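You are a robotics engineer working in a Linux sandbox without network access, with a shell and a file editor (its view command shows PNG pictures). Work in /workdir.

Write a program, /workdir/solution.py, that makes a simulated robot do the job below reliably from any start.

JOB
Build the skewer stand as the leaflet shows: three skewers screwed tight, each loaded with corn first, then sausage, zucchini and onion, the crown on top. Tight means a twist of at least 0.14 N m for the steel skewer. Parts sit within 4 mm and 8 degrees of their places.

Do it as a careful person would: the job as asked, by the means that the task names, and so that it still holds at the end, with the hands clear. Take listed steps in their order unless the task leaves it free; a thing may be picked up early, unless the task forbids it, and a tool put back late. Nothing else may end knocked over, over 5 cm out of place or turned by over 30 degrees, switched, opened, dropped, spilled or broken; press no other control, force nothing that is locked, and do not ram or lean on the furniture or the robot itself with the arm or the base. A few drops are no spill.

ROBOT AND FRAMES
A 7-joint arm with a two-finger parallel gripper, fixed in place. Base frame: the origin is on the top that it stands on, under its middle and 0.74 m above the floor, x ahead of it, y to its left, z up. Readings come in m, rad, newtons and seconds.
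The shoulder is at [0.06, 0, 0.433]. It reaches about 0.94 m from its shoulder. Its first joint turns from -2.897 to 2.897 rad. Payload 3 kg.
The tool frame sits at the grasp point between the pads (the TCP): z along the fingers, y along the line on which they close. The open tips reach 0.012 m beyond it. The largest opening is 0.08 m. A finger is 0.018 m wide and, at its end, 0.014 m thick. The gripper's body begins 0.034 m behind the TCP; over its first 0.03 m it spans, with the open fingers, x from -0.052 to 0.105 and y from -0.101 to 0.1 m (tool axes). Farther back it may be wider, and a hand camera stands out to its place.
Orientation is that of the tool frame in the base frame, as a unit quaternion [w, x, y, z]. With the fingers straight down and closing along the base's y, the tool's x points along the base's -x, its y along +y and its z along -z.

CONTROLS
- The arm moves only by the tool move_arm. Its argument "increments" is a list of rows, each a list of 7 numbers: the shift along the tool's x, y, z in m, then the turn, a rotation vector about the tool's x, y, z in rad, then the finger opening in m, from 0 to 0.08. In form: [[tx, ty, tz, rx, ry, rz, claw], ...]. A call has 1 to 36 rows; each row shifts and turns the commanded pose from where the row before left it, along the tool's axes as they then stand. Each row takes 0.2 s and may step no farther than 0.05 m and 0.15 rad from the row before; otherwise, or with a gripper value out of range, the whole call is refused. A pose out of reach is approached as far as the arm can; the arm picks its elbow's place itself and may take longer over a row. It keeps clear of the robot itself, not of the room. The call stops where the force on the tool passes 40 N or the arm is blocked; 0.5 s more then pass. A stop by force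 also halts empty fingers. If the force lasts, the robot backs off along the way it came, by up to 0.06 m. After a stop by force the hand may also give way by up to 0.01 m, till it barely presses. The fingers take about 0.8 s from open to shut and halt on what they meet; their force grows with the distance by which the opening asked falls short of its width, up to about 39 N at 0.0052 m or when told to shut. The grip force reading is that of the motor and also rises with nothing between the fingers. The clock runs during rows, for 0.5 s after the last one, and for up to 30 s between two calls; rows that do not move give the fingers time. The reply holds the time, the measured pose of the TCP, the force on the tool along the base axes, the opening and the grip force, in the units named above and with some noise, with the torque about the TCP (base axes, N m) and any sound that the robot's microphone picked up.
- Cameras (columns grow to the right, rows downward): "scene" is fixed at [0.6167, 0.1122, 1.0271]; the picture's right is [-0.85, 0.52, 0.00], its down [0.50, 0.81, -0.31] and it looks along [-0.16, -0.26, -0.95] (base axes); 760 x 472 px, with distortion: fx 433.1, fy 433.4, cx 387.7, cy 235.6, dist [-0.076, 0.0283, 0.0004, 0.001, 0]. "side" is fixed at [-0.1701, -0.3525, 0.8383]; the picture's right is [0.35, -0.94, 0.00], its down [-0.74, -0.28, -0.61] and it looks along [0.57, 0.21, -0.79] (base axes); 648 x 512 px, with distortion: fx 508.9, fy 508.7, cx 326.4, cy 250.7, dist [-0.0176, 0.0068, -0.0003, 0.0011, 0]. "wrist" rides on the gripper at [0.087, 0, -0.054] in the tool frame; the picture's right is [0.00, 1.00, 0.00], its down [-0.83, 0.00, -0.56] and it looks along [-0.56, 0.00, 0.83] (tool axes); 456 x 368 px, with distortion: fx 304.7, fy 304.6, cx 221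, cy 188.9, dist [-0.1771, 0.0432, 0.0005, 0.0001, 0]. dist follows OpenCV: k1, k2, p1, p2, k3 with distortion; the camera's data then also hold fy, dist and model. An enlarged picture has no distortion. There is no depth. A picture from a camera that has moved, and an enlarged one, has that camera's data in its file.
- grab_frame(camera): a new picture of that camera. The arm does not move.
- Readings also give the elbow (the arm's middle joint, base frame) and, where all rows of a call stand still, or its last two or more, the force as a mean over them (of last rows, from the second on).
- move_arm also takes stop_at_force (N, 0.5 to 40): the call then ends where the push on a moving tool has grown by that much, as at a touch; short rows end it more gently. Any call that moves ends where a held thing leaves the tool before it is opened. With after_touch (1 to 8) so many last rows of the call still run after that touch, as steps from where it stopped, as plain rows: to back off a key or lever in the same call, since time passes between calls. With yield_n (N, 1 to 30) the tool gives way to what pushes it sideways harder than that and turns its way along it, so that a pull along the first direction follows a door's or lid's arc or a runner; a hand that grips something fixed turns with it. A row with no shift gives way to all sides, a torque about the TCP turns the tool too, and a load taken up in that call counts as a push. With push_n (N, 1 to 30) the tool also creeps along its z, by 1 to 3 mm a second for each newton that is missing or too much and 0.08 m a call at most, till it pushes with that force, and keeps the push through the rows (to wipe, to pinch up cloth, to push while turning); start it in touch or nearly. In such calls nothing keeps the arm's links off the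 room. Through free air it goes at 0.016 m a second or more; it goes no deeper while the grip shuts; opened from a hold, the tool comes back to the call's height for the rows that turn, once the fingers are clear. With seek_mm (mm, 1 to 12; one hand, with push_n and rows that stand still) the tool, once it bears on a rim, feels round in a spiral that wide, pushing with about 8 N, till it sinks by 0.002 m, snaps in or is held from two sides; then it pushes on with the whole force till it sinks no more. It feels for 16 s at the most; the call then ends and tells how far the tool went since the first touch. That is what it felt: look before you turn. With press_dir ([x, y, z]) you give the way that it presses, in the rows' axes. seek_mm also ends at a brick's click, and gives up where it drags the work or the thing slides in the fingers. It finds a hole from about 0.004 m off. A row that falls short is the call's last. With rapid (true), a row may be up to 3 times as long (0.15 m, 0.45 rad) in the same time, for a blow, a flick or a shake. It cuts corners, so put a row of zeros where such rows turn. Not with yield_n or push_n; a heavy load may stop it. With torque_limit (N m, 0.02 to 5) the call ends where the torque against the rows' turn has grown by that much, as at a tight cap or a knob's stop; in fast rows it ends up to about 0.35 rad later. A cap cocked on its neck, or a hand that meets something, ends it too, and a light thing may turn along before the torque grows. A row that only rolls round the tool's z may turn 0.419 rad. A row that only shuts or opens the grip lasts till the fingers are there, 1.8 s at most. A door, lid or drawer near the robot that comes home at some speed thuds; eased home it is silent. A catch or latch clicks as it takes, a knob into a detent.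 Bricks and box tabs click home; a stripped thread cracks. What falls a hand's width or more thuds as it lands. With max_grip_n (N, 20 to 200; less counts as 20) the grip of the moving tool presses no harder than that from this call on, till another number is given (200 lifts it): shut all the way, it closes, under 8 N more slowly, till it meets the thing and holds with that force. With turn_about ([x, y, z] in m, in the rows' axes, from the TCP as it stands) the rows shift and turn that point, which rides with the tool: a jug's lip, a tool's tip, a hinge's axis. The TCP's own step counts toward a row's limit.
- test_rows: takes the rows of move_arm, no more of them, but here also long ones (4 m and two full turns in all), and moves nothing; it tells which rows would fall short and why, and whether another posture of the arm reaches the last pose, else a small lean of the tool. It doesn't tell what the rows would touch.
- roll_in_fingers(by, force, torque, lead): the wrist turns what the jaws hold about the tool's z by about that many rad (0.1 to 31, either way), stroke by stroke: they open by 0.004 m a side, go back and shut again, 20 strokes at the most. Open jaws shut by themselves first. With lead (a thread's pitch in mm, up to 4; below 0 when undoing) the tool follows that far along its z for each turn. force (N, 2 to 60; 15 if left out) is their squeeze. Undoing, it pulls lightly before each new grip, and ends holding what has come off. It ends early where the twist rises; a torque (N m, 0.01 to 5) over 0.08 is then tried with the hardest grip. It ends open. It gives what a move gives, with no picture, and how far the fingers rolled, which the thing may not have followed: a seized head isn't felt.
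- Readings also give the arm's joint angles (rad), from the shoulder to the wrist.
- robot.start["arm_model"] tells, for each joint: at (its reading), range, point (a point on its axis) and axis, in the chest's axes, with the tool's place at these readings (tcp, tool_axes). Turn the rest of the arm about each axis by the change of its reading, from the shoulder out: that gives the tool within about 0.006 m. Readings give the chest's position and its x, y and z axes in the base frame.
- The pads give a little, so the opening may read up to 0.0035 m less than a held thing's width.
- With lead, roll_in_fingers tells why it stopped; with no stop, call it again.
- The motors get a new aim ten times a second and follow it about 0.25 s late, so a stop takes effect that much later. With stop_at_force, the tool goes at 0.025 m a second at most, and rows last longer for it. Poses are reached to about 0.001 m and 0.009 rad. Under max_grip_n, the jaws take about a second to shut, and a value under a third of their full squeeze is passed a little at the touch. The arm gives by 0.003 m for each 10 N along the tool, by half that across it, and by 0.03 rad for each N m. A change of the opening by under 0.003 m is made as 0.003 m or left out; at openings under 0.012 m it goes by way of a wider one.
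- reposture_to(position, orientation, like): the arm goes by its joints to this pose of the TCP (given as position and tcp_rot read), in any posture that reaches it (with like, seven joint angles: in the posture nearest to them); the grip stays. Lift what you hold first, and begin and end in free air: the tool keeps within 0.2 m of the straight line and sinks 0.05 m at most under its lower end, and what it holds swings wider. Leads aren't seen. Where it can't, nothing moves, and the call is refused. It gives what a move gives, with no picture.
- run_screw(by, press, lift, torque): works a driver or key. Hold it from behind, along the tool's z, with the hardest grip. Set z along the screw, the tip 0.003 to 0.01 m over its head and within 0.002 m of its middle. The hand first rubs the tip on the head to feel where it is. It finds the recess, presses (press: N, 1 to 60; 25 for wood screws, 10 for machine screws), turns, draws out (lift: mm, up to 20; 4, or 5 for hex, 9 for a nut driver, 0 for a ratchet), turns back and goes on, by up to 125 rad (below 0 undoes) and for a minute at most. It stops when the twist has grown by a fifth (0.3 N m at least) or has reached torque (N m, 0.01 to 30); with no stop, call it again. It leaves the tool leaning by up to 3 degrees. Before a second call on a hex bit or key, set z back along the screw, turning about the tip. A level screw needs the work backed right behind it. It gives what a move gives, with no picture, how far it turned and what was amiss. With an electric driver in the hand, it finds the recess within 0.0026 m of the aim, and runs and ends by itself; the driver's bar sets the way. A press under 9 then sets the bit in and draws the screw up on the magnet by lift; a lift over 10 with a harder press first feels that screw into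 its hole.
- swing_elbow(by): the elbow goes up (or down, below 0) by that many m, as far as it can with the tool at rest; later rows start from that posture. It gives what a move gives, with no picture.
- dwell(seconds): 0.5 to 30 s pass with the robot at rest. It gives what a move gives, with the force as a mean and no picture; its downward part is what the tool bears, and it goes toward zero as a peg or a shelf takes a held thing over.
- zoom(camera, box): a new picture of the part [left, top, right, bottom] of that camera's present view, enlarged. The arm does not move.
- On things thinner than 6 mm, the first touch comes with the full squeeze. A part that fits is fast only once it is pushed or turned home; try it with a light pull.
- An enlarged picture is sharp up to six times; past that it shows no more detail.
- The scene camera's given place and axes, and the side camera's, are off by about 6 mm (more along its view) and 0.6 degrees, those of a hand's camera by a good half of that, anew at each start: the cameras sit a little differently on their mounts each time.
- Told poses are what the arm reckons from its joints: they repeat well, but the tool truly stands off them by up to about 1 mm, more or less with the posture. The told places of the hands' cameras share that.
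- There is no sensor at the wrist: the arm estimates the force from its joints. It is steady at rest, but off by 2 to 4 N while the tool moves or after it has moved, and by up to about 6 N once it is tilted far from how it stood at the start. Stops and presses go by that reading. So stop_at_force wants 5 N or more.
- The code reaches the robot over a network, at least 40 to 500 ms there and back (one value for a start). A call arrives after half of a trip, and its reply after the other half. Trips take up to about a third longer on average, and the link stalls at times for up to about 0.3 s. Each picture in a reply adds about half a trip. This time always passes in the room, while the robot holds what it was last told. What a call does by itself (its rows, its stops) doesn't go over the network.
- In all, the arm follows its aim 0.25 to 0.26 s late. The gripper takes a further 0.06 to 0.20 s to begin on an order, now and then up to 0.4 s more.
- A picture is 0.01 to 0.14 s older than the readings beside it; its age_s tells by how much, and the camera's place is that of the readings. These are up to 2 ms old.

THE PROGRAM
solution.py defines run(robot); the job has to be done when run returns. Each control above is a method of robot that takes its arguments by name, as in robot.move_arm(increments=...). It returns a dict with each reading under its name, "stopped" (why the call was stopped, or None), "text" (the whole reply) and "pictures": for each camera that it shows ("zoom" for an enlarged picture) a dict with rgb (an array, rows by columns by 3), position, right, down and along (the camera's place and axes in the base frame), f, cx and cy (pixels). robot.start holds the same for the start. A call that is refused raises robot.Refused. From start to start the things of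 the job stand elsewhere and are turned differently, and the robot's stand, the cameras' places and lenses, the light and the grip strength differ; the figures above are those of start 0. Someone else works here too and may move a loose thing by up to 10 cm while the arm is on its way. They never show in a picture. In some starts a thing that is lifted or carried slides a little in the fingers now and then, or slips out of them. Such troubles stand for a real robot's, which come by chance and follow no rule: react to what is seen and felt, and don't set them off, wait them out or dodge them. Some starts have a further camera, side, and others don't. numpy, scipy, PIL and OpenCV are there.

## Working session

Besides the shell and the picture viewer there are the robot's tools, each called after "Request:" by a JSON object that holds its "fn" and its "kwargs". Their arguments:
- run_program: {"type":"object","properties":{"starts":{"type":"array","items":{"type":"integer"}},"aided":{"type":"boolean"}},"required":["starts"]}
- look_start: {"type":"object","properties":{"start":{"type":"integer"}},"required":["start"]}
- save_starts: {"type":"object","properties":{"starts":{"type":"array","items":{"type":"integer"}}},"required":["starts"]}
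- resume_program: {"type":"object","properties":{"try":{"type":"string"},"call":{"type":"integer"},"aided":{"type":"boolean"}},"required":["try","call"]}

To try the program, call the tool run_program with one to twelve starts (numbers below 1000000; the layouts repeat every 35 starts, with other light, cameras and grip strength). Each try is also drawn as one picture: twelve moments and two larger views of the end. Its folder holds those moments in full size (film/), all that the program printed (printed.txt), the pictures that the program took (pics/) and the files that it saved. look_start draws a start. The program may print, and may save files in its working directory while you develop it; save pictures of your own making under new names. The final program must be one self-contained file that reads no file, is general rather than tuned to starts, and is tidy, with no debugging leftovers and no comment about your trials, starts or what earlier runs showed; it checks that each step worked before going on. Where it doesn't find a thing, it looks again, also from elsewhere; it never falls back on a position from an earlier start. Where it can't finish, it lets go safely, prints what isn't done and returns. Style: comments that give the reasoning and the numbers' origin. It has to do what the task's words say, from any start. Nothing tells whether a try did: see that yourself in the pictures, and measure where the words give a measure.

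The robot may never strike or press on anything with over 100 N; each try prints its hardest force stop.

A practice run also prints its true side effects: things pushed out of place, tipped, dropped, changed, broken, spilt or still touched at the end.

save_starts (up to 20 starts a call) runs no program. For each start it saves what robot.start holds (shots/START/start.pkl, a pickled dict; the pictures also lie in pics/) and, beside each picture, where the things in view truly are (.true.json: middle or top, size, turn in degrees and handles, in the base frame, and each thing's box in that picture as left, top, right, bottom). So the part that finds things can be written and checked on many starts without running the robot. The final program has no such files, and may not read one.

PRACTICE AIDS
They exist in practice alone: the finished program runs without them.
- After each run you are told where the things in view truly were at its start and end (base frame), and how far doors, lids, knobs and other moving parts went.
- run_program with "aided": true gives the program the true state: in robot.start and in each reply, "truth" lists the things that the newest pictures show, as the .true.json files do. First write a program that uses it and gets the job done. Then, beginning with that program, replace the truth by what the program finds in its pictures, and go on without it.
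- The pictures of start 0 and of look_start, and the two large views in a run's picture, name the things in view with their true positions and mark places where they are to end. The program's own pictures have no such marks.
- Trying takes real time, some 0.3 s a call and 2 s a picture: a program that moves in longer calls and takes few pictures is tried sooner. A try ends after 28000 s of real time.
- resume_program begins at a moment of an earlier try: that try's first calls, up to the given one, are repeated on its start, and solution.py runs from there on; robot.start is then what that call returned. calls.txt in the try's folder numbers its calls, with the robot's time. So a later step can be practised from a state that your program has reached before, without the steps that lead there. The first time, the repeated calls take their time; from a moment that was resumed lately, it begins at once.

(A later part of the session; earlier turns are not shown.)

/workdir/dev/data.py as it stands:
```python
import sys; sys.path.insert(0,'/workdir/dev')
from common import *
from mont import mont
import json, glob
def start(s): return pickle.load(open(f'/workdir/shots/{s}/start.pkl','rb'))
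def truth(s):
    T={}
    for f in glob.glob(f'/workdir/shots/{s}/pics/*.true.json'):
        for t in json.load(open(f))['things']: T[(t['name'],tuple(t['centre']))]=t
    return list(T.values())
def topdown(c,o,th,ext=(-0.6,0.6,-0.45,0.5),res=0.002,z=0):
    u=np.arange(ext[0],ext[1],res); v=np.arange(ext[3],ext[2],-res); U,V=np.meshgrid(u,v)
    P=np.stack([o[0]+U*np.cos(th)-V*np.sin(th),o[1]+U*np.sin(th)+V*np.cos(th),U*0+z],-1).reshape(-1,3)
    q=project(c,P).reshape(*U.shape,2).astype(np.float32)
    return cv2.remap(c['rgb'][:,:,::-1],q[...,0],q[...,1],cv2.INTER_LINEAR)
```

```bash
cd /workdir && cat src/i_scout.py
```

```text
# ---------------------------------------------------------------------------- finding things


# How far the hand camera may sit from its told place, by the robot's description.
SEAT_DOUBT = np.array([0.003, 0.003, 0.007, 0.006, 0.006, 0.006])


class Setback(Exception):
    """A step went wrong in a way that another try may mend."""


def top_of(kind):
    """Height of the face by which a part is known."""
    return FOODS[kind].height if kind in FOODS else {"skewer": FOOT_HEIGHT, "crown": KNOB_TOP}[kind]


class Scout:
    """Finds the room, the pan and the parts, and keeps track of them."""

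    def __init__(self, robot):
        self.robot, self.arm, self.camera = robot, Arm(robot), Camera(robot.start)
        self.layout, self.held = None, None

    def look(self):
        picture = self.robot.grab_frame(camera="wrist")["pictures"]["wrist"]
        return View(picture, self.camera, self.arm.reading["opening"])

    def move(self, poses, **options):
        if not self.arm.follow(list(poses), **options):
            if self.layout:
                self.layout.bumps.append(self.arm.tool)
            raise Setback(self.arm.reading["stopped"])

    def travel(self, goal):
        route = self.layout.route(self.arm.tool, goal, self.arm.reading["opening"], self.held)
        if route.gap < LEAST:
            raise Setback("there is no clear way")
        self.move(route.path, rest=2)

    def raise_elbow(self):
        """Near the robot the elbow may swing aside and stay there, where the plans do not reckon with it."""
        if abs(self.arm.reading["joint angles"][2]) > 1.0:
            angle, _, _, twist, _, _ = polar(self.arm.tool)
            self.travel(from_polar([angle, 0.4, 0.36, twist, 0, 0]))
            self.arm.swing_to(from_polar([angle, 0.4, 0.36, np.clip(twist, -0.5, 1.0), 0, 0]))

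    def survey(self):
        """Look all round from high up, where nothing stands, then closer where needed."""
        self.camera = Camera(self.robot.start)
        angle, _, _, twist, _, _ = polar(self.arm.tool)
        self.move(arc(self.arm.tool, from_polar([angle, 0.36, 0.42, twist, 0, 0])))
        views = []
        for angle in np.linspace(1, -1, 7) * np.copysign(TURN / 4, angle):
            self.arm.swing_to(hand_pose(SHOULDER * [1, 1, 0] + 0.35 * level(angle) + 0.48 * UP, 0, 0.33))
            views.append(self.look())
        self.camera.wood = wood_colour(views)
        self.layout = Layout(find_room(views))
        self.find_pan(views)
        around = self.circle_pan(HOVER)
        self.fit_pan(around, SEAT_DOUBT)
        views += around
        self.layout.room = find_room(views)
        for view in views:
            self.notice(view)
        self.search(NEEDED)
        self.fit_pan(around + self.circle_pan(0.1), SEAT_DOUBT)
        self.camera.doubt = 0.002

    def places_to_search(self, first):
        """Each look covers about 0.4 by 0.5 m, so these overlap. A second round looks from elsewhere."""
        grid = place(self.layout.room.corner, list(product((0.15, 0.4, 0.65), (0.15, 0.45, 0.72), [0.0])))
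        grid = grid[self.layout.room.distance(grid) > 0]
        return [*first, *sorted(grid, key=lambda point: apart(point, first[0] if first else self.layout.room.corner[:3, 3]))] * 2

    def looks_round(self, first=()):
        eyes = []
        for point in self.places_to_search(first):
            tool = self.layout.vantage(point, eyes)
            if tool is not None and self.layout.route(self.arm.tool, tool, 0.08, self.held).gap > LEAST:
                self.travel(tool)
                view = self.look()
                eyes.append(view.eye)
                yield view

    def find_pan(self, views):
        room = self.layout.room
        for batch in chain([views], ([view] for view in self.looks_round())):
            found = [one for view in batch for one in spot(view, "pan", *view.footprint(), least=0.4)
                     if room.on_table(one.pose[:3, 3], 0.05) and room.in_line(view.eye, one.pose[:3, 3])]
            if found:
                self.layout.pan = max(found, key=lambda one: one.score).pose
                return
        raise Setback("the pan is nowhere to be seen")

    def circle_pan(self, height, count=4, hidden=True):
        """Views of the pan from up to four sides; the arm cannot hold the hand upright nearer than 0.33."""
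        middle = self.layout.pan[:3, 3]
        middle = middle + max(0, 0.33 - apart(middle, SHOULDER)) * level(bearing(middle))
        twists = sorted((-1.0, 0.3, 1.6, 2.9), key=lambda twist: abs(twist - polar(self.arm.tool)[3]))[:count]
        views = []
        for twist in sorted(twists, reverse=bool(polar(self.arm.tool)[3] > np.mean(twists))):
            top = max(height, HOVER)
            path = descents(hand_pose(middle + height * UP, twist)[None], top - height)
            if self.layout.gaps(path, 0.08, self.held)[0] > ENOUGH:
                self.travel(path[0, -1])
                self.move(path[0, :1], rest=2)
                views.append(self.hide_known(self.look()) if hidden else self.look())
                self.move(path[0, -1:])
        return views

    def fit_pan(self, views, seat_doubt=np.zeros(6)):
        """Measure the pan in several views. The camera's true seat is the one with which they agree."""
        if not views:
            raise Setback("the hand cannot get over the pan")
        pan = self.layout.pan
        for doubt, reach, share in ((0.004, 0.015, 1), (0.0013, 0.003, 0.6)):
            pan, support, _ = fit(pan_shape, pan, views, (doubt, doubt, 0, 0, 0, 10 * doubt), reach, share * seat_doubt)
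        if support < 0.65:
            raise Setback("the pan is not where it was")
        self.layout.pan = pan

    def follow_pan(self):
        """The pan is loose: measure it anew after work on it, and search for it if it has gone."""
        height = HOVER + (GRIPS[self.held.kind][0] if self.held else 0)
        views = self.circle_pan(height, 2)
        try:
            self.fit_pan(views)
        except Setback:
            self.find_pan([self.look()])
            self.fit_pan(self.circle_pan(height))

    def hide_known(self, view):
        """Leave what stands on the pan and what the hand holds out of a view."""
        parts = [part for index in range(3) for part in self.layout.built(index)[0]]
        for part in parts + ([Part(self.held.kind, view.tool @ self.held.pose)] if self.held else []):
            hide_part(view, part.kind, part.pose)
        return view

    def plain_sight(self, view, part):
        """Whether a view must show a part, if that is where it is thought to be."""
        top = place(part.pose, top_of(part.kind) * UP)
        return (view.tones(circle(0.028, 0, 12, top)).seen.all() and unit(view.eye - top) @ part.pose[:3, 2] > 0.75
                and self.layout.room.in_line(view.eye, top))

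    def plausible(self, view, kind, top):
        """Whether a loose part can be where a view shows the like of its top."""
        room = self.layout.room
        if kind == "skewer":  # the crown's rings and the board's corners look like a foot
            if (any(apart(top, crown.spot) < STUD_CIRCLE + 0.008 for crown in self.sure_of("crown"))
                    or room.board.distance(top * [1, 1, 0]) < 0.005):
                return False
        return room.on_table(top, 0.01) and room.in_line(view.eye, top) and apart(top, self.layout.pan[:3, 3]) > PAN_RADIUS

    def notice(self, view):
        """Bring the list of loose parts up to date with a view; a near one counts more than a far one."""
        layout = self.layout
        self.hide_known(view)
        # The corn's pale core looks like a zucchini, so corn goes first where two kinds are seen in one place.
        found = sorted(((one.score + (kind == "corn"), kind, one) for kind in NEEDED
                        for one in spot(view, kind, *view.footprint())), key=lambda entry: -entry[0])
        confirmed = []
        for _, kind, one in found:
            top = place(one.pose, top_of(kind) * UP)
            if not self.plausible(view, kind, top) or any(apart(top, other.spot) < 0.02 for other in confirmed):
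                continue
            there = [old for old in layout.loose if apart(old.spot, top) < 0.02]
            if kind == "zucchini" and any(old.kind == "corn" for old in there):
                confirmed += [old for old in there if old.kind == "corn"]
                continue
            part = next((old for old in there if old.kind == kind), None)
            if part is None:
                part = Part(kind, one.pose, 0.0)
                layout.loose.append(part)
            distance = np.linalg.norm(view.eye - top)
            if distance < part.seen_from or (distance < 0.4 and apart(part.spot, top) > 0.008):
                part.pose, part.seen_from = layout.room.rests(kind, one.pose)[0], distance
            gain = 1.5 * (one.score - 0.3) * ramp(distance, 1.1, 0.4)
            for other in {part, *there}:
                other.belief = min(1.0, other.belief + (gain if other is part else -gain))
            confirmed.append(part)
        for part in layout.loose:
            if part not in confirmed and self.plain_sight(view, part):
                part.belief -= 0.6 * ramp(np.linalg.norm(view.eye - part.spot), 0.7, 0.35)
        layout.loose = [part for part in layout.loose if part.belief > 0]

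    def sure_of(self, kind):
        return [part for part in self.layout.loose if part.kind == kind and part.belief >= SURE and part.misses < 2]

    def search(self, wanted, first=()):
        """Look round till so many loose parts of each kind are known; returns whether they are."""
        def complete():
            return all(len(self.sure_of(kind)) >= count for kind, count in wanted.items())

        doubtful = [part.spot for part in self.layout.likely() if part.kind in wanted and part.belief < SURE]
        for view in [] if complete() else self.looks_round([*first, *doubtful]):
            self.notice(view)
            if complete():
                break
        return complete()

    def locate(self, part, views):
        """Measure a part's pose exactly; returns whether the last view bears it out."""
        lean, yaw = 0.08 * (part.kind in FOODS), 0.05 * (part.kind == "crown")
        rise = 0.002 * (part.kind in FOODS)
        top = pose(place(part.pose, top_of(part.kind) * UP), part.pose[:3, :3])
        guesses = self.layout.room.rests(part.kind, top) + [part.pose]
        found = max((fit(SHAPES[part.kind], guess, views, (0.003, 0.003, rise, lean, lean, yaw), 0.01)
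                     for guess in guesses), key=lambda one: one.support)
        if tilt(found.pose) < 0.07:
            flat = self.layout.room.flat(found.pose)
            found = fit(SHAPES[part.kind], flat, views, (0.0015, 0.0015, 0, 0, 0, yaw / 4), 0.003)
        last = fit(SHAPES[part.kind], found.pose, views[-1:], np.zeros(6), 0.0)
        if last.support < 0.45 or last.count < 24:
            return False
        part.pose, part.seen_from = found.pose, 0.0
        return True

    def in_place(self, part):
        """Whether a part on the stand is seen within 0.004 of its place, from here or from another side."""
        def seen(view):
            found = fit(SHAPES[part.kind], part.pose, [view], (0.0006, 0.0006, 0.004, 0.02, 0.02, 0), 0.004)
            self.checked = (found.support, found.count, (found.pose - part.pose)[:3, 3])
            return found.support > 0.5 and found.count >= 24 and abs(found.pose - part.pose)[2, 3] < 0.004
        return seen(self.look()) or any(map(seen, self.circle_pan(HOVER + 0.03, hidden=False)))

    def locate_pan(self, view):
        """Measure the pan anew in a view taken from where the hand is about to work."""
        found = fit(pan_shape, self.layout.pan, [self.hide_known(view)], (0.001, 0.001, 0, 0, 0, 0.005), 0.003)
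        if found.count >= 40 and found.support < 0.5:
            raise Setback("the pan is not where it was")
        if found.count >= 40:
            self.layout.pan = found.pose
```

```bash
cd /workdir && cat src/j_hand.py src/k_job.py
```

```text
# ---------------------------------------------------------------------------- handling parts

# Where a part catches on a rim, it is tried again this far aside (tool axes), on two rings
# round the aim. The camera is least sure along x, so that comes first.
PECKS = [np.zeros(3), *circle(0.0011, 0, 6)[[0, 3, 1, 4, 2, 5]], *circle(0.0022, 0, 10)[[0, 5, 1, 6, 9, 4, 2, 7, 8, 3]]]


def squared(frame, height):
    """A part's pose in tool axes once the flat pads have closed on it at this height."""
    axis = unit(frame[:3, 2] * [1, 0, 1])
    turn = pose(turn=np.cross(frame[:3, 2], axis)) @ frame
    return pose(place(frame, height * UP) * [1, 0, 1] - height * axis, turn[:3, :3])


class Handler(Scout):
    """Takes parts, watches them in the fingers, and lets them go."""

    def __init__(self, robot):
        super().__init__(robot)
        self.way_out = []  # poses from the present work up to where the hand may travel
        self.in_sight = None  # the held part's pose as the camera measured it last

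    def withdraw(self):
        """Go up by the way that was planned, from its nearest pose on."""
        way, self.way_out = list(self.way_out), []
        if way:
            nearest = np.argmin([np.linalg.norm(tool[:3, 3] - self.arm.tool[:3, 3]) for tool in way])
            self.move(way[min(nearest + 1, len(way) - 1):])

    def first_in_reach(self, plans, what):
        for plan in plans[:4]:
            route = self.layout.route(self.arm.tool, plan.path[-1], self.arm.reading["opening"], self.held)
            if route.gap > LEAST and self.arm.reaches(route.path + list(plan.path[::-1])):
                return plan
        raise Setback(f"there is no way to {what}")

    def in_vain(self, part, plan, why):
        """Note a failed try, so that the next goes for another part or comes from another side."""
        part.misses += 1
        self.layout.bumps.append(plan.path[0])
        return Setback(f"the {part.kind} {why}")

    def close_in(self, part, planner):
        """Bring the open fingers to just before a part, looking on the way. Returns the plan."""
        for _ in range(3):
            plan = self.first_in_reach(planner(), f"reach the {part.kind}")
            planned = part.pose
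            self.arm.opening = 0.08
            self.travel(plan.path[-1])
            views = [self.look()]
            self.notice(views[0])
            if part not in self.layout.loose or part.belief < SURE:
                raise self.in_vain(part, plan, "is not where it was")
            self.locate(part, views)
            plan = self.layout.adapted(plan, planned, part)
            if plan is None:
                continue
            planned, self.way_out, self.arm.opening = part.pose, plan.path, plan.opening
            self.move(plan.path[:1:-1], rest=2)
            views.append(self.look())
            if not self.locate(part, views):
                raise self.in_vain(part, plan, "does not look as it should")
            plan = self.layout.adapted(plan, planned, part)
            if plan is not None:
                self.way_out = plan.path
                return plan
            self.withdraw()
        raise Setback(f"the {part.kind} cannot be approached")

    def make_room(self, part):
        """Pull a slice to a better place, if it lies where the hand would hardly get round it."""
        if any(plan.gap > ENOUGH / 2 for plan in self.layout.plan_take(part, self.arm.tool)):
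            return
        pull = self.layout.best_pull(part, self.arm.tool)
        if pull is None or not self.layout.plan_drag(part, pull, self.arm.tool):
            return
        plan = self.close_in(part, lambda: self.layout.plan_drag(part, pull, self.arm.tool))
        self.move([shifted(plan.path[0], 0.005 * UP)])
        self.arm.sink(0.009, gently=0.009)
        self.move(self.arm.tool @ plan.work[1:], push_n=TOUCH)
        part.pose, part.seen_from = shifted(part.pose, pull), np.inf
        self.way_out = descents(self.arm.tool[None], 0.1)[0]
        self.withdraw()

    def take(self, part, puts):
        if part.kind in FOODS:
            self.make_room(part)
        plan = self.close_in(part, lambda: self.layout.plan_take(part, self.arm.tool, puts))
        height, width = GRIPS[part.kind]
        self.move(plan.path[1::-1], stop_at_force=TOUCH)
        self.arm.grip(0.0, max_grip_n=20 if part.kind in FOODS else 200)  # food gets the gentlest grip
        self.held = Part(part.kind, squared(inverse(self.arm.tool) @ part.pose, height))
        self.in_sight = self.measure_held(self.look(), self.held.pose, 0.002).pose
        if not self.gripping():
            self.let_go()
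            raise self.in_vain(part, plan, "is not between the fingers")
        self.layout.loose.remove(part)
        self.withdraw()

    def gripping(self):
        """Whether the opening fits the held part; the pads give by up to 0.0035."""
        return -0.004 < self.arm.reading["opening"] - GRIPS[self.held.kind][1] < 0.003

    def measure_held(self, view, guess, reach):
        doubt = np.array([0.5, 0.5, 0.5, 12, 12, 12 * (self.held.kind == "crown")]) * reach
        if self.held.kind == "skewer":
            doubt[2:5] = 0
        found = fit(SHAPES[self.held.kind], view.tool @ guess, [view], doubt, reach)
        return found._replace(pose=inverse(view.tool) @ found.pose)

    def check_grip(self, view):
        """Compare the held part with how it looked when it was gripped, and follow it if it has slid."""
        if not self.gripping():
            raise Setback(f"the {self.held.kind} has slipped")
        now = max((self.measure_held(view, self.in_sight, reach) for reach in (0.002, 0.008)), key=lambda one: one.support)
        outline = circle(0.015, top_of(self.held.kind), 8)
        before, after = (view.pixels(place(view.tool @ frame, outline)) for frame in (self.in_sight, now.pose))
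        slide = np.linalg.norm(after - before, axis=1).mean() * np.linalg.norm(place(view.tool, now.pose[:3, 3]) - view.eye) / view.focal[0]
        if now.support < 0.4 or slide > 0.002:
            raise Setback(f"the {self.held.kind} has slid in the fingers")
        if slide > 0.0007:
            self.held.pose = squared(now.pose @ inverse(self.in_sight) @ self.held.pose, GRIPS[self.held.kind][0])
            self.in_sight = now.pose

    def let_go(self):
        self.arm.grip(min(GRIPS[self.held.kind][1] + RELEASE, 0.08))
        self.held = None

    def set_down(self):
        """Stand the held part on a free, level place, to take it anew."""
        held = self.held
        for spot_ in self.layout.free_places(held.kind, self.arm.tool[:3, 3])[:12]:
            yaws = YAWS[:16:4] if held.kind == "crown" else YAWS[:1]
            plans = [plan for yaw in yaws for plan in self.layout.plan_put(held, pose(spot_) @ yaw, HOVER - GRIPS[held.kind][0], self.arm.tool)]
            plans = [plan for plan in plans if plan.gap > ENOUGH]
            if plans:
                break
        plan = self.first_in_reach(plans, f"set the {held.kind} down")
        self.travel(plan.path[-1])
        self.way_out = plan.path
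        self.move([shifted(plan.path[0], 0.02 * UP)])
        self.arm.sink(0.028, gently=0.028)
        part = Part(held.kind, self.layout.room.flat(self.arm.tool @ held.pose))
        self.let_go()
        self.layout.loose.append(part)
        self.withdraw()

    def lower_onto(self, plan, deep_enough):
        """Line the held part up by eye and lower it along a plan, till its underside is deep enough."""
        on_pan = inverse(self.layout.pan) @ plan.path[0] @ self.held.pose
        drop = plan.path[-1, 2, 3] - plan.path[0, 2, 3]
        self.travel(plan.path[-1])
        self.way_out = descents(plan.path[:1], max(drop, HOVER - plan.path[0, 2, 3]))[0]
        for aside in PECKS:
            view = self.look()
            self.check_grip(view)
            self.locate_pan(view)
            goal = self.layout.pan @ on_pan @ inverse(self.held.pose)
            goal = shifted(goal, goal[:3, :3] @ aside * [1, 1, 0])
            self.arm.steer(self.held.pose[:3, 3], place(goal, self.held.pose[:3, 3]), 4)
            self.arm.sink(self.arm.tool[2, 3] - goal[2, 3], gently=2.5 * ABOVE)
            if self.gripping() and (self.arm.tool @ self.held.pose)[2, 3] < deep_enough:
                return
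            self.move([shifted(goal, (drop + 0.003) * UP), shifted(goal, drop * UP)], rest=1)
        raise Setback(f"the {self.held.kind} does not go on")

    def recover(self):
        """After a setback: get the hand up, and empty."""
        if self.held and not self.gripping():
            kind, below = self.held.kind, self.arm.tool[:3, 3] * [1, 1, 0]
            known = len(self.sure_of(kind))
            self.let_go()
            self.withdraw()
            self.arm.opening = 0.08
            self.search({kind: known + 1}, [below])
        self.withdraw()
        if self.camera.doubt < 0.005:
            self.raise_elbow()
            self.follow_pan()
        if self.held:
            self.set_down()


# ---------------------------------------------------------------------------- the job

TRIES = 8  # for each part
LEAD = 0.001  # the thread's pitch
SPIN = 23.0  # a skewer is seated after three turns; its rod then slips in the fingers, at about 0.1 N m
# Past that the twist grows by 0.0135 N m a degree: this turn brings it to about 0.25 N m, well
# over the 0.14 that are asked for, and under the 0.33 at which the foot slips in the fingers.
LAST_TURN = np.radians(11)


class Builder(Handler):
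    def __init__(self, robot):
        super().__init__(robot)
        self.done = []

    def persist(self, step, *arguments):
        """Do a step, trying again after each setback."""
        for attempt in range(TRIES):
            try:
                if attempt:
                    self.recover()
                return step(*arguments)
            except (Setback, self.robot.Refused) as why:
                reason = why
                print(f"Trying again: {why}")
        raise Setback(reason)

    def fetch(self, kind, puts):
        """Take the part of this kind that is surest and, of equals, nearest to the robot."""
        self.raise_elbow()
        self.search({kind: 1})
        parts = [part for part in self.layout.loose if part.kind == kind]
        if not parts:
            raise Setback(f"no {kind} is to be seen")
        self.take(min(parts, key=lambda part: apart(part.spot, SHOULDER) - 2 * part.belief + 0.3 * part.misses), puts)

    def stud_order(self):
        """The order in which the hand has most room to reach each foot between the skewers before."""
        def least_gap(order):
            trial, gaps = Layout(self.layout.room, self.layout.pan), []
            for index in order:
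                gaps.append(max([-1] + [plan.gap for plan in trial.plan_tighten(index)]))
                trial.stacks[index].append("skewer")
            return min(gaps)
        return max(permutations(range(3)), key=least_gap)

    def turning(self, index, start, angle, step=0.13, lead=0.0):
        """Poses that turn the hand clockwise about a stud, sinking by lead for each turn."""
        stud = self.layout.stud(index)
        return [stud @ pose(-lead * part / TURN * UP, -part * UP) @ inverse(stud) @ start
                for part in np.linspace(0, angle, 2 + int(abs(angle) / step))[1:]]

    def set_on(self, index):
        """Set a skewer on its stud. Returns the plan for turning it, with the fingers still on its rod."""
        self.fetch("skewer", lambda held: self.layout.plan_strokes(index, held))
        plan = self.first_in_reach(self.layout.plan_strokes(index, self.held), "screw the skewer on")
        down = plan._replace(path=np.array([shifted(plan.path[0], -0.004 * UP), plan.path[-1]]))
        self.lower_onto(down, (THREAD_START + STUD_TOP) / 2)
        self.held = None
        self.layout.stacks[index].append("skewer")
        return plan

    def reach_rod(self, index):
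        """Put the open fingers round the rod of a skewer that is on its stud. Returns the plan for turning it."""
        plan = self.first_in_reach(self.layout.plan_strokes(index), "grip the skewer's rod")
        self.arm.opening = plan.opening
        self.travel(plan.path[-1])
        self.way_out = plan.path
        self.move(plan.path[::-1], stop_at_force=TOUCH)
        return plan

    def screw_on(self, index):
        plan = self.reach_rod(index) if self.layout.stacks[index] else self.set_on(index)
        start = self.arm.tool
        self.way_out = descents(start[None], HOVER - start[2, 3])[0]
        # Each stroke returns the way it went, so the fingers find the rod where they left
        # it. Only an upright hand turns quickly without straying.
        step = 0.3 if tilt(start) > np.pi - 0.05 else 0.14
        there = [start, *self.turning(index, start, plan.work, step, LEAD)]
        there, back = there + there[-1:] * 2, there[::-1] + there[:1] * 2
        rows = self.arm.rows(there + back, start, [0.0] * len(there) + [plan.opening] * len(back))
        self.arm.opening = plan.opening
        for _ in range(int(np.ceil(SPIN / plan.work))):
            if not self.arm.send(rows, rapid=True):
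                raise Setback(self.arm.reading["stopped"])
        self.withdraw()

    def twist(self):
        """The mean of several readings of the torque about the upright, which is noisy."""
        return np.mean([self.robot.dwell(seconds=0.5)["wrist_torque"][2] for _ in range(2)])

    def tighten(self, index):
        self.raise_elbow()
        self.follow_pan()
        plan = self.first_in_reach(self.layout.plan_tighten(index), "grip the skewer's foot")
        self.arm.opening = plan.opening
        self.travel(plan.path[-1])
        self.way_out = plan.path
        self.move(plan.path[::-1], stop_at_force=8)
        start, self.twisted = self.arm.tool, []
        for _ in range(3):
            self.arm.grip(0.0, max_grip_n=200)
            shut = self.twist()
            self.move(self.turning(index, start, plan.work, 0.03))
            moved, held = self.arm.reading["wrist_torque"][2], self.twist()
            self.arm.grip(plan.opening)
            self.twisted.append((shut, moved, held, self.twist()))
            self.move([start])
        self.withdraw()

    def load(self, kind, index):
        self.fetch(kind, lambda held: self.layout.plan_load(held, index, self.arm.tool))
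        plan = self.first_in_reach(self.layout.plan_load(self.held, index, self.arm.tool), f"put the {kind} on")
        self.lower_onto(plan, TIPS - 0.008)
        self.let_go()
        part = Part(kind, self.layout.stud(index, self.layout.built(index)[1]) if kind in FOODS else self.layout.crown())
        if kind in FOODS:
            self.layout.stacks[index].append(kind)
        self.withdraw()
        self.arm.grip(0.08)
        self.in_place(part)

    def build(self):
        self.persist(self.survey)
        order = self.stud_order()
        for index in order:
            self.persist(self.screw_on, index)
            self.persist(self.tighten, index)
        for kind, index in product(FOODS, order):
            self.persist(self.load, kind, index)
        self.persist(self.load, "crown", None)


def run(robot):
    builder = Builder(robot)
    try:
        builder.build()
    except Setback as why:
        print(f"Stopped: {why}")
```

```bash
cd /workdir && cat dev/lib.py dev/trace.py dev/aid.py dev/mk.py dev/sub.py
```

```text
import sys, glob, pickle, json
sys.path.insert(0,'/workdir/dev')
exec(''.join(open(f).read() for f in sorted(glob.glob('/workdir/src/[a-y]_*.py'))))
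from mont import mont
from data import truth
np.set_printoptions(precision=4,suppress=True,linewidth=200)
def surveys(only=None):
    out={}
    for f in sorted(glob.glob('/workdir/runs/01[34]_start*/log.pkl')):
        s=int(f.split('start')[1].split('/')[0])
        if only and s not in only: continue
        log,st=pickle.load(open(f,'rb')); cam=Camera(st)
        out[s]=[View(c,cam,0.08) for l,c,t in log]
    return out
def bgr(v,s=1,gam=0.8):
    return cv2.resize((255*(v.rgb[:,:,::-1]/255.)**gam).astype(np.uint8),None,fx=s,fy=s,interpolation=cv2.INTER_CUBIC)
def dots(im,q,s=1,col=(0,0,255),r=0):
    for p in q: cv2.circle(im,tuple(np.round((p+0.5)*s-0.5).astype(int)),r,col,-1)
def show(L,cols,w): mont(L,'/workdir/pics/v.png',cols,w)
KIND={'corn wheel':'corn','sausage slice':'sausage','zucchini slice':'zucchini','onion slice':'onion','steel skewer':'skewer','skewer crown':'crown','skewer pan':'pan'}
def true_pose(t,room=None):
    k=KIND[t['name']]; c=np.array(t['centre']); yaw=np.radians(t['yaw'])
    if k=='pan': return pose(c*[1,1,0],(yaw-np.pi/2)*UP)@pose((-0.0117,0,0))
    if k=='crown': return pose(c-0.017*UP,(yaw+np.pi/2)*UP)@pose((-0.0105,0,0))
    P=pose(c)
    if t['tilt']>3 and room is not None and k in FOODS:
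        l=place(inverse(room.frames[1]),c); d=np.r_[l[:2]-BOARD[0,:2],BOARD[1,:2]-l[:2]]; i=d.argmin()
        out=room.corner[:3,:3]@[[-1,0,0],[0,-1,0],[1,0,0],[0,1,0]][i]
        P=pose(c,np.cross(UP,out)*np.radians(t['tilt']))
    return P@pose(-(FOODS[k].height if k in FOODS else SKEWER_LENGTH)/2*UP)
def true_layout(s):
    room=Room(*pickle.load(open('/workdir/dev/rooms.pkl','rb'))[s]); T=[t for t in truth(s) if t['name'] in KIND]
    lay=Layout(room,[true_pose(t) for t in T if t['name']=='skewer pan'][0])
    lay.loose=[Part(KIND[t['name']],true_pose(t,room)) for t in T if t['name']!='skewer pan']
    return lay
def load(run):
    d=glob.glob(f'/workdir/runs/{run}')[0]; log,st=pickle.load(open(d+'/log.pkl','rb')); cam=Camera(st)
    files=[f for f in sorted(glob.glob(d+'/pics/*_wrist.png'),key=lambda f:int(f.split('/')[-1].split('_')[0])) if '/000_' not in f]
    assert len(files)>=len(log),(len(files),len(log))
    for e,f in zip(log,files):
        e['file']=f; e['view']=View(dict(e['pic'],rgb=cv2.imread(f)[:,:,::-1]),cam,e['opening'])
    return log,st,cam
def offsets(shape,frame,v,reach=0.002):
    """rows: body xyz, along xyz, outward offset (m), clear, for the points in view"""
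    E=shape(place(inverse(frame),v.eye)); tagged=[]
    p=Probe(v,shape,frame,reach); o,c=p.peaks()
    return np.c_[E[p.use,:6],o,c]
def calibrated(run,s):
    log,st,cam=load(run); lay=true_layout(s); cam.wood=wood_colour([e['view'] for e in log[:7]])
    V=[e['view'] for e in log if e['tag'].startswith('pan')]
    f=fit(pan_shape,lay.pan,V,(0.003,0.003,0,0,0,0.03),0.012,seat_doubt=(0.003,0.003,0.007,0.006,0.006,0.006))
    f=fit(pan_shape,f.pose,V,(0.001,0.001,0,0,0,0.01),0.003,seat_doubt=(0.002,0.002,0.002,0.004,0.004,0.004))
    cam.doubt=0.002
    for e in log: e['view']=View(dict(e['pic'],rgb=cv2.imread(e['file'])[:,:,::-1]),cam,e['opening'])
    return log,cam,f.pose
def crop(v,P,size,pts=None,n=380,gam=0.7):
    q=v.pixels(P); h=size*v.focal[0]/np.linalg.norm(P-v.eye)/2; k=2*h/n
    M=np.array([[k,0,q[0]-h],[0,k,q[1]-h]]); im=cv2.warpAffine(bgr(v,1,gam),M,(n,n),flags=cv2.INTER_CUBIC|cv2.WARP_INVERSE_MAP)
    if pts is not None:
        for p in (v.pixels(pts)-q+h)/k: cv2.circle(im,tuple(np.round(p).astype(int).clip(-999,999)),1,(0,0,255),-1)
    return im
def drawn(v,shape,frame,size,z=0.012,**k): return crop(v,place(frame,(0,0,z)),size,place(frame,shape(place(inverse(frame),v.eye))[:,:3]),**k)
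def quick(s):
    """the calibrated views of run 016, from the stored calibration"""
    log,st,cam=load(f'016_start{s}'); cam.error,cam.wood,pan=pickle.load(open('/workdir/dev/cal.pkl','rb'))[s]; cam.doubt=0.002
    for e in log: e['view']=View(dict(e['pic'],rgb=cv2.imread(e['file'])[:,:,::-1]),cam,e['opening'])
    return log,cam,pan
class Replay:
    """views and states of a traced run"""
    def __init__(s,run):
        s.dir=glob.glob(f'/workdir/runs/{run}')[0]; d=pickle.load(open(s.dir+'/states.pkl','rb')); s.states,s.views=d[:2]; s.calls=d[2] if len(d)>2 else None
        s.files=[f for f in sorted(glob.glob(s.dir+'/pics/*_wrist.png'),key=lambda f:int(f.split('/')[-1].split('_')[0])) if '/000_' not in f]
    def state(s,n):
        ks=sorted(s.states); return s.states[max([k for k in ks if k<=n] or ks[:1])]
    def builder(s,n):
        st=s.state(n); b=Builder.__new__(Builder); b.camera=Camera.__new__(Camera); b.camera.__dict__.update(error=st['error'],wood=st['wood'],seat=st['seat'],doubt=0.002)
        L=b.layout=Layout(Room(*st['room']),st['pan']); L.stacks=[list(x) for x in st['stacks']]; L.loose=[Part(*p) for p in st['loose']]
        b.held=st['held'] and Part(*st['held'][:2]); b.in_sight=st['held'] and st['held'][2]; return b
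    def view(s,n,b=None):
        b=b or s.builder(n); k=min(range(len(s.views)),key=lambda k:abs(s.views[k][0]-n)); f=s.files[k]
        j=json.load(open(f[:-4]+'.json')); j['rgb']=cv2.imread(f)[:,:,::-1]
        if len(s.views[k])>2: j.update(s.views[k][2])
        j.setdefault('f',j.get('fx')); return View(j,b.camera,s.views[k][1])
def masked(v): im=bgr(v); im[v.open==0]=im[v.open==0]//2+np.uint8([60,0,0]); return im
def true_at(R,n,room):
    """true parts at call n of an aided run (the newest truth that lists them)"""
    T=next((c[10] for c in R.calls if c[0]>=n and c[10]),None)
    return [Part(KIND[t['name']],true_pose(t,room)) for t in T or [] if t['name'] in KIND and t['name']!='skewer pan']
def fk(s,q):
    """joint points and axes in the base frame"""
    m=pickle.load(open(f'/workdir/shots/{s}/start.pkl','rb'))['arm_model']; T=pose((0,0,0.433)); pts=[];axs=[]
    for k in range(7):
        p,a=np.array(m['point'][k]),unit(np.array(m['axis'][k])); pts.append(place(T,p)); axs.append(T[:3,:3]@a)
        T=T@pose(p,a*(q[k]-m['at'][k]))@pose(-p)
    return np.array(pts),np.array(axs),T@pose(m['tcp'],np.transpose(m['tool_axes']))
def tool_of(c): w,x,y,z=c[4]; return pose(c[3],Rotation.from_quat([x,y,z,w]).as_matrix())
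# dev only: prints what the job does, and the truth beside it when aided
import time as _time, traceback as _tb, pickle
np.set_printoptions(precision=4,suppress=True,linewidth=200)
_KIND={'corn wheel':'corn','sausage slice':'sausage','zucchini slice':'zucchini','onion slice':'onion','steel skewer':'skewer','skewer crown':'crown','skewer pan':'pan'}
class _Spy:
    def __init__(s,r): s.r=r; s.start=r.start; s.Refused=r.Refused; s.n=0; s.t=0; s.truth=r.start.get('truth')
    def __getattr__(s,name):
        f=getattr(s.r,name)
        def g(**k):
            s.n+=1; o=f(**k); s.t=o.get('time',s.t)
            if o.get('truth'): s.truth=o['truth']
            _CALLS.append((s.n,s.t,name,*[o.get(k) for k in ('position','tcp_rot','joint angles','wrist_force','wrist_torque','opening','stopped','truth')]))
            heard=[l for l in o['text'].split('\n') if l.startswith('heard')]
            if o.get('stopped') or heard: _say(s,'  !',(o.get('stopped') or '').split(';')[0].replace('the force on the tool changed by as much as was asked','touch')[:150],*heard,'z',o['position'][2],'F',o['wrist_force'])
            return o
        return g
_OUT=open('trace.txt','w'); _CALLS=[]
def _say(r,*a): print('%d/%.0f'%(r.n,r.t),*a,file=_OUT,flush=True)
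def print(*a,_p=print,**k):
    _p(*a,**k)
    if 'file' not in k: _p('>>',*a,file=_OUT,flush=True)
def _near(r,kind,p):
    c=[t for t in (r.truth or []) if _KIND.get(t['name'])==kind]
    if not c: return ''
    t=min(c,key=lambda t:np.linalg.norm(np.array(t['centre'])-p)); return 'true-est %s tilt %s'%(((np.array(t['centre'])-p)*1e3).round(1),t['tilt'])
def _mid(kind,P): return place(P,(0.0105,0,0.017) if kind=='crown' else (0,0,(FOODS[kind].height if kind in FOODS else 0.156)/2))
def _wrap(cls,name,after,before=None):
    f=getattr(cls,name)
    def g(self,*a,**k):
        if before: before(self,*a,**k)
        o=f(self,*a,**k)
        if after: after(self,o,*a,**k)
        return o
    setattr(cls,name,g)
_VIEWS=[]
def _looked(s,v): (_VIEWS.append((s.robot.n,v.opening,dict(position=v.told[:3,3],right=v.told[:3,0],down=v.told[:3,1],along=v.told[:3,2]))),_keep(s))
_wrap(Scout,'look',_looked)
def _state(s):
    L=s.layout
    return dict(error=s.camera.error,wood=s.camera.wood,seat=s.camera.seat,room=(L.room.corner,*L.room.frames),pan=L.pan,stacks=[list(x) for x in L.stacks],loose=[(p.kind,p.pose,p.belief) for p in L.loose],held=s.held and (s.held.kind,s.held.pose,s.in_sight))
_STATES={}
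def _keep(s):
    if s.layout: _STATES[s.robot.n]=_state(s)
def _surveyed(s,o):
    _say(s.robot,'surveyed; seat',(s.camera.error[:3,3]*1e3).round(1),'pan',s.layout.pan[:2,3],_near(s.robot,'pan',place(s.layout.pan,(0.0117,0,0.013))),{k:[round(float(p.belief),1) for p in s.layout.loose if p.kind==k] for k in NEEDED})
_wrap(Scout,'survey',_surveyed)
_wrap(Scout,'locate',lambda s,o,part,views:(len(views)>1 or not o) and _say(s.robot,'  locate',len(views),part.kind,o,part.spot.round(3),'tilt %.0f'%np.degrees(tilt(part.pose)),_near(s.robot,part.kind,_mid(part.kind,part.pose))))
_wrap(Handler,'close_in',lambda s,p,part,*a:_say(s.robot,'  plan gap %.0f lean %.2f r %.2f twist %.0f q3 %.2f'%(p.gap*1e3,np.pi-tilt(p.path[0]),apart(part.spot,SHOULDER),np.degrees(polar(p.path[0])[3]),s.arm.reading['joint angles'][2])))
def _cg(s,view):
    _keep(s); P=view.tool@s.held.pose; now=s.measure_held(view,s.in_sight,0.002); d=inverse(s.in_sight)@now.pose
    _say(s.robot,'  held o',s.arm.reading['opening'],'ref-est',((s.in_sight-s.held.pose)[:3,3]*1e3).round(1),'now-ref',((now.pose-s.in_sight)[:3,3]*1e3).round(1),'%.1f deg s%.2f'%(np.degrees(np.linalg.norm(rotation_vector(d))),now.support),_near(s.robot,s.held.kind,_mid(s.held.kind,P)))
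_wrap(Handler,'check_grip',None,_cg)
_wrap(Scout,'locate_pan',lambda s,o,v:apart(s._pan[:3,3],s.layout.pan[:3,3])>0.0006 and _say(s.robot,'  pan moved',((s.layout.pan-s._pan)[:2,3]*1e3).round(1),'%.2f deg'%np.degrees(rotation_vector(s.layout.pan@inverse(s._pan))[2])),lambda s,v:setattr(s,'_pan',s.layout.pan))
_wrap(Scout,'follow_pan',lambda s,o:_say(s.robot,'  follow_pan',((s.layout.pan-s._pan0)[:2,3]*1e3).round(1),'%.2f deg'%np.degrees(rotation_vector(s.layout.pan@inverse(s._pan0))[2]),_near(s.robot,'pan',place(s.layout.pan,(0.0117,0,0.013)))),lambda s:setattr(s,'_pan0',s.layout.pan))
def _st(a,o,point,target,n): a._aim=(point,target); a._off=(place(a.tool,point)-target)[:2]
_wrap(Arm,'steer',_st)
_wrap(Arm,'sink',lambda a,o,*x,**k:k and _say(a.robot,'  sink off',(a._off*1e3).round(1),'->',((place(a.tool,a._aim[0])-a._aim[1])[:2]*1e3).round(1),'z %.4f'%place(a.tool,a._aim[0])[2]))
_wrap(Arm,'swing_to',None,lambda a,g:a.robot.n>40 and _say(a.robot,'  reposture from',np.round(a.reading['joint angles'],2)))
for _n in ('screw_on','tighten','load','set_down'):
    _wrap(Builder,_n,None,lambda s,*a,_n=_n:(_keep(s),_say(s.robot,_n.upper(),*a)))
def _tr(s,index,*a): _say(s.robot,'  skewer',[(t['centre'][2],t['yaw'],t['tilt']) for t in (s.robot.truth or []) if t['name']=='steel skewer' and apart(t['centre'],s.layout.stud(index)[:3,3])<0.02])
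_wrap(Builder,'screw_on',lambda s,o,i:_tr(s,i)); _wrap(Builder,'tighten',lambda s,o,i:(_tr(s,i),_say(s.robot,'  twist',' | '.join('%.2f %.2f %.2f %.2f'%t for t in s.twisted))))
_wrap(Scout,'in_place',lambda s,o,part:_say(s.robot,'  in_place',o,'s%.2f n%d'%s.checked[:2],(s.checked[2]*1e3).round(1),_near(s.robot,part.kind,_mid(part.kind,part.pose))))
_wrap(Layout,'best_pull',lambda s,o,part,like:print('pull',part.kind,o))
_run=run
def run(robot):
    spy=_Spy(robot); t0=_time.time()
    try: _run(spy)
    except Exception: print(_tb.format_exc())
    finally:
        _say(spy,'END real %.0f cpu %.0f'%(_time.time()-t0,_time.process_time())); pickle.dump((_STATES,_VIEWS,_CALLS),open('states.pkl','wb'))
import pickle
np.set_printoptions(precision=4,suppress=True,linewidth=200)
ROOMS={0: ([0.311, -0.226], [[0.7721, -0.586, 1.5708], [0.7805, -0.5865, 1.572], [0.7701, -0.588, 1.5675]]), 1: ([0.214, -0.373], [[0.6801, -0.6935, 1.5704], [0.6724, -0.6929, 1.5724], [0.6723, -0.6849, 1.5698]]), 2: ([0.428, 0.039], [[1.005, 0.1047, 2.3609], [1.0052, 0.1032, 2.356], [0.9984, 0.1014, 2.3596]]), 3: ([0.28, -0.325], [[0.7305, -0.6938, 1.5685], [0.7299, -0.6938, 1.567], [0.7274, -0.6912, 1.5684]]), 4: ([0.339, -0.173], [[0.7841, -0.5368, 1.5694], [0.7778, -0.5379, 1.5685], [0.781, -0.5346, 1.5684]]), 5: ([0.329, 0.101], [[1.0037, 0.1575, 2.3477], [1.0072, 0.1615, 2.3446], [0.9965, 0.1586, 2.3488]]), 6: ([0.224, -0.356], [[0.6795, -0.6928, 1.575], [0.6707, -0.6917, 1.5774], [0.6729, -0.6894, 1.5749]]), 7: ([0.313, -0.323], [[0.7724, -0.6908, 1.5747], [0.7637, -0.6926, 1.5773], [0.7642, -0.6904, 1.575]]), 8: ([0.301, 0.331], [[0.6951, 0.7815, 3.1361], [0.694, 0.78, 3.1375], [0.6929, 0.7755, 3.1362]]), 9: ([0.322, -0.324], [[0.771, -0.6819, 1.5756], [0.7603, -0.6829, 1.5831], [0.7599, -0.6775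, 1.5755]]), 10: ([0.344, -0.289], [[0.774, -0.6367, 1.5708], [0.7686, -0.6366, 1.5663], [0.773, -0.637, 1.5694]]), 11: ([0.378, -0.309], [[0.8363, -0.6485, 1.5726], [0.8231, -0.6489, 1.572], [0.8269, -0.6442, 1.5731]]), 12: ([0.33, -0.325], [[0.7784, -0.6861, 1.564], [0.7676, -0.688, 1.5636], [0.7716, -0.6847, 1.5637]]), 13: ([0.28, -0.325], [[0.7384, -0.667, 1.5703], [0.7293, -0.671, 1.5707], [0.7323, -0.6679, 1.5711]]), 14: ([0.317, 0.389], [[0.6464, 0.8217, 3.1416], [0.6477, 0.8211, -3.1389], [0.6366, 0.822, -3.1406]]), 15: ([0.357, -0.102], [[0.9389, -0.0399, 2.3535], [0.9349, -0.0501, 2.3561], [0.9285, -0.0417, 2.3545]]), 16: ([0.356, 0.32], [[0.695, 0.7768, 3.1335], [0.6954, 0.7795, 3.1353], [0.6921, 0.772, 3.1344]]), 17: ([0.482, -0.011], [[1.029, 0.0584, 2.3527], [1.0274, 0.0555, 2.3519], [1.0256, 0.0577, 2.3539]]), 18: ([0.281, -0.317], [[0.7312, -0.6807, 1.5596], [0.7204, -0.6799, 1.5611], [0.7233, -0.6766, 1.5614]]), 19: ([0.488, 0.038], [[1.0383, 0.1385, 2.3611], [1.0413, 0.1404, 2.3578], [1.0343, 0.1376, 2.3606]]), 20: ([0.258, -0.313], [[0.7359, -0.6532, 1.5777], [0.7322, -0.6528, 1.579], [0.73, -0.6436, 1.5763]]), 21: ([0.316, -0.334], [[0.7985, -0.6809, 1.5631], [0.7856, -0.6817, 1.5623], [0.7898, -0.6798, 1.5631]]), 22: ([0.448, -0.001], [[1.0243, 0.0445, 2.3501], [1.0161, 0.0396, 2.3534], [1.0151, 0.0431, 2.3511]]), 23: ([0.269, -0.343], [[0.7329, -0.6465, 1.5708], [0.7303, -0.6467, 1.5659], [0.7317, -0.6472, 1.5676]]), 24: ([0.28, -0.225], [[0.7205, -0.5888, 1.5678], [0.7296, -0.5884, 1.5678], [0.7201, -0.5873, 1.5664]]), 25: ([0.289, 0.305], [[0.6905, 0.7818, 3.133], [0.6921, 0.7714, 3.1311], [0.6896, 0.7756, 3.1325]]), 26: ([0.38, -0.275], [[0.8442, -0.6266, 1.5772], [0.8367, -0.6264, 1.5767], [0.8374, -0.6294, 1.5786]]), 27: ([0.489, -0.039], [[1.0347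, 0.0676, 2.3476], [1.0062, 0.0367, 2.3506], [1.0236, 0.066, 2.3477]]), 28: ([0.23, -0.325], [[0.6976, -0.6964, 1.5639], [0.6854, -0.697, 1.5623], [0.6925, -0.6948, 1.5655]]), 29: ([0.278, -0.317], [[0.7298, -0.6911, 1.5812], [0.7211, -0.69, 1.5837], [0.723, -0.6863, 1.5825]]), 30: ([0.312, -0.378], [[0.7796, -0.707, 1.5725], [0.7715, -0.7065, 1.5713], [0.7728, -0.6942, 1.5696]]), 31: ([0.33, -0.325], [[0.7928, -0.6939, 1.5708], [0.7706, -0.6964, 1.5699], [0.7926, -0.6942, 1.5699]]), 32: ([0.275, -0.322], [[0.7297, -0.6728, 1.5702], [0.7239, -0.6773, 1.5712], [0.7213, -0.6719, 1.5713]]), 33: ([0.41, 0.09], [[1.0065, 0.1728, 2.3531], [1.0014, 0.1667, 2.3518], [1.0011, 0.1692, 2.3533]]), 34: ([0.332, 0.119], [[0.9701, 0.1394, 2.3623], [0.9703, 0.137, 2.3554], [0.9652, 0.1372, 2.3617]])}
KIND={'corn wheel':'corn','sausage slice':'sausage','zucchini slice':'zucchini','onion slice':'onion','steel skewer':'skewer','skewer crown':'crown','skewer pan':'pan'}
def true_pose(t,room=None):
    k=KIND[t['name']]; c=np.array(t['centre']); yaw=np.radians(t['yaw'])
    if k=='pan': return pose(c*[1,1,0],(yaw-np.pi/2)*UP)@pose((-0.0117,0,0))
    if k=='crown': return pose(c-0.017*UP,(yaw+np.pi/2)*UP)@pose((-0.0105,0,0))
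    P=pose(c)
    if t['tilt']>3 and room is not None and k in FOODS:
        l=place(inverse(room.frames[1]),c); d=np.r_[l[:2]-BOARD[0,:2],BOARD[1,:2]-l[:2]]; i=d.argmin()
        out=room.corner[:3,:3]@[[-1,0,0],[0,-1,0],[1,0,0],[0,1,0]][i]
        P=pose(c,np.cross(UP,out)*np.radians(t['tilt']))
    return P@pose(-(FOODS[k].height if k in FOODS else SKEWER_LENGTH)/2*UP)

def aid_layout(T):
    T=[t for t in T if t['name'] in KIND]; pan=[true_pose(t) for t in T if t['name']=='skewer pan'][0]
    s=min(ROOMS,key=lambda s:apart(ROOMS[s][0],pan[:3,3])); room=Room(*[pose((x,y,0),a*UP) for x,y,a in ROOMS[s][1]])
    lay=Layout(room,pan); lay.loose=[Part(KIND[t['name']],true_pose(t,room)) for t in T if t['name']!='skewer pan']
    return lay
def tell(a,tag=''):
    l=a.reading; print(tag,'p',l['position'],'F',np.round(l['wrist_force'],1),'q',np.round(l['joint angles'],2),'o',l['opening'],l['stopped'] or '')
LOG=[]
def snap(robot,a,cam,tag,**extra):
    g=robot.grab_frame(camera='wrist'); p=g['pictures']['wrist']
    LOG.append(dict(tag=tag,pic={k:v for k,v in p.items() if k!='rgb'},truth=g.get('truth'),opening=a.reading['opening'],tool=a.tool,**extra))
    return View(p,cam,a.reading['opening'])
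def dump(robot):
    st=dict(robot.start); st['pictures']={'wrist':{k:v for k,v in st['pictures']['wrist'].items() if k!='rgb'}}
    pickle.dump((LOG,st),open('log.pkl','wb'))
# builds solution.py = src + the given dev files
import sys,glob
src=''.join(open(f).read() for f in sorted(glob.glob('/workdir/src/[a-y]_*.py')))
for f in sys.argv[1:]: src+='\n'+open(f).read()
open('/workdir/solution.py','w').write(src)
def sub(p,*pairs):
    p='/workdir/'+p; s=open(p).read()
    for a,b in zip(pairs[::2],pairs[1::2]):
        if isinstance(a,tuple):
            i=s.index(a[0]); j=s.index(a[1],i) if a[1] else len(s); s=s[:i]+b+s[j:]
        else:
            assert a in s,(p,a); s=s.replace(a,b)
    open(p,'w').write(s)
```

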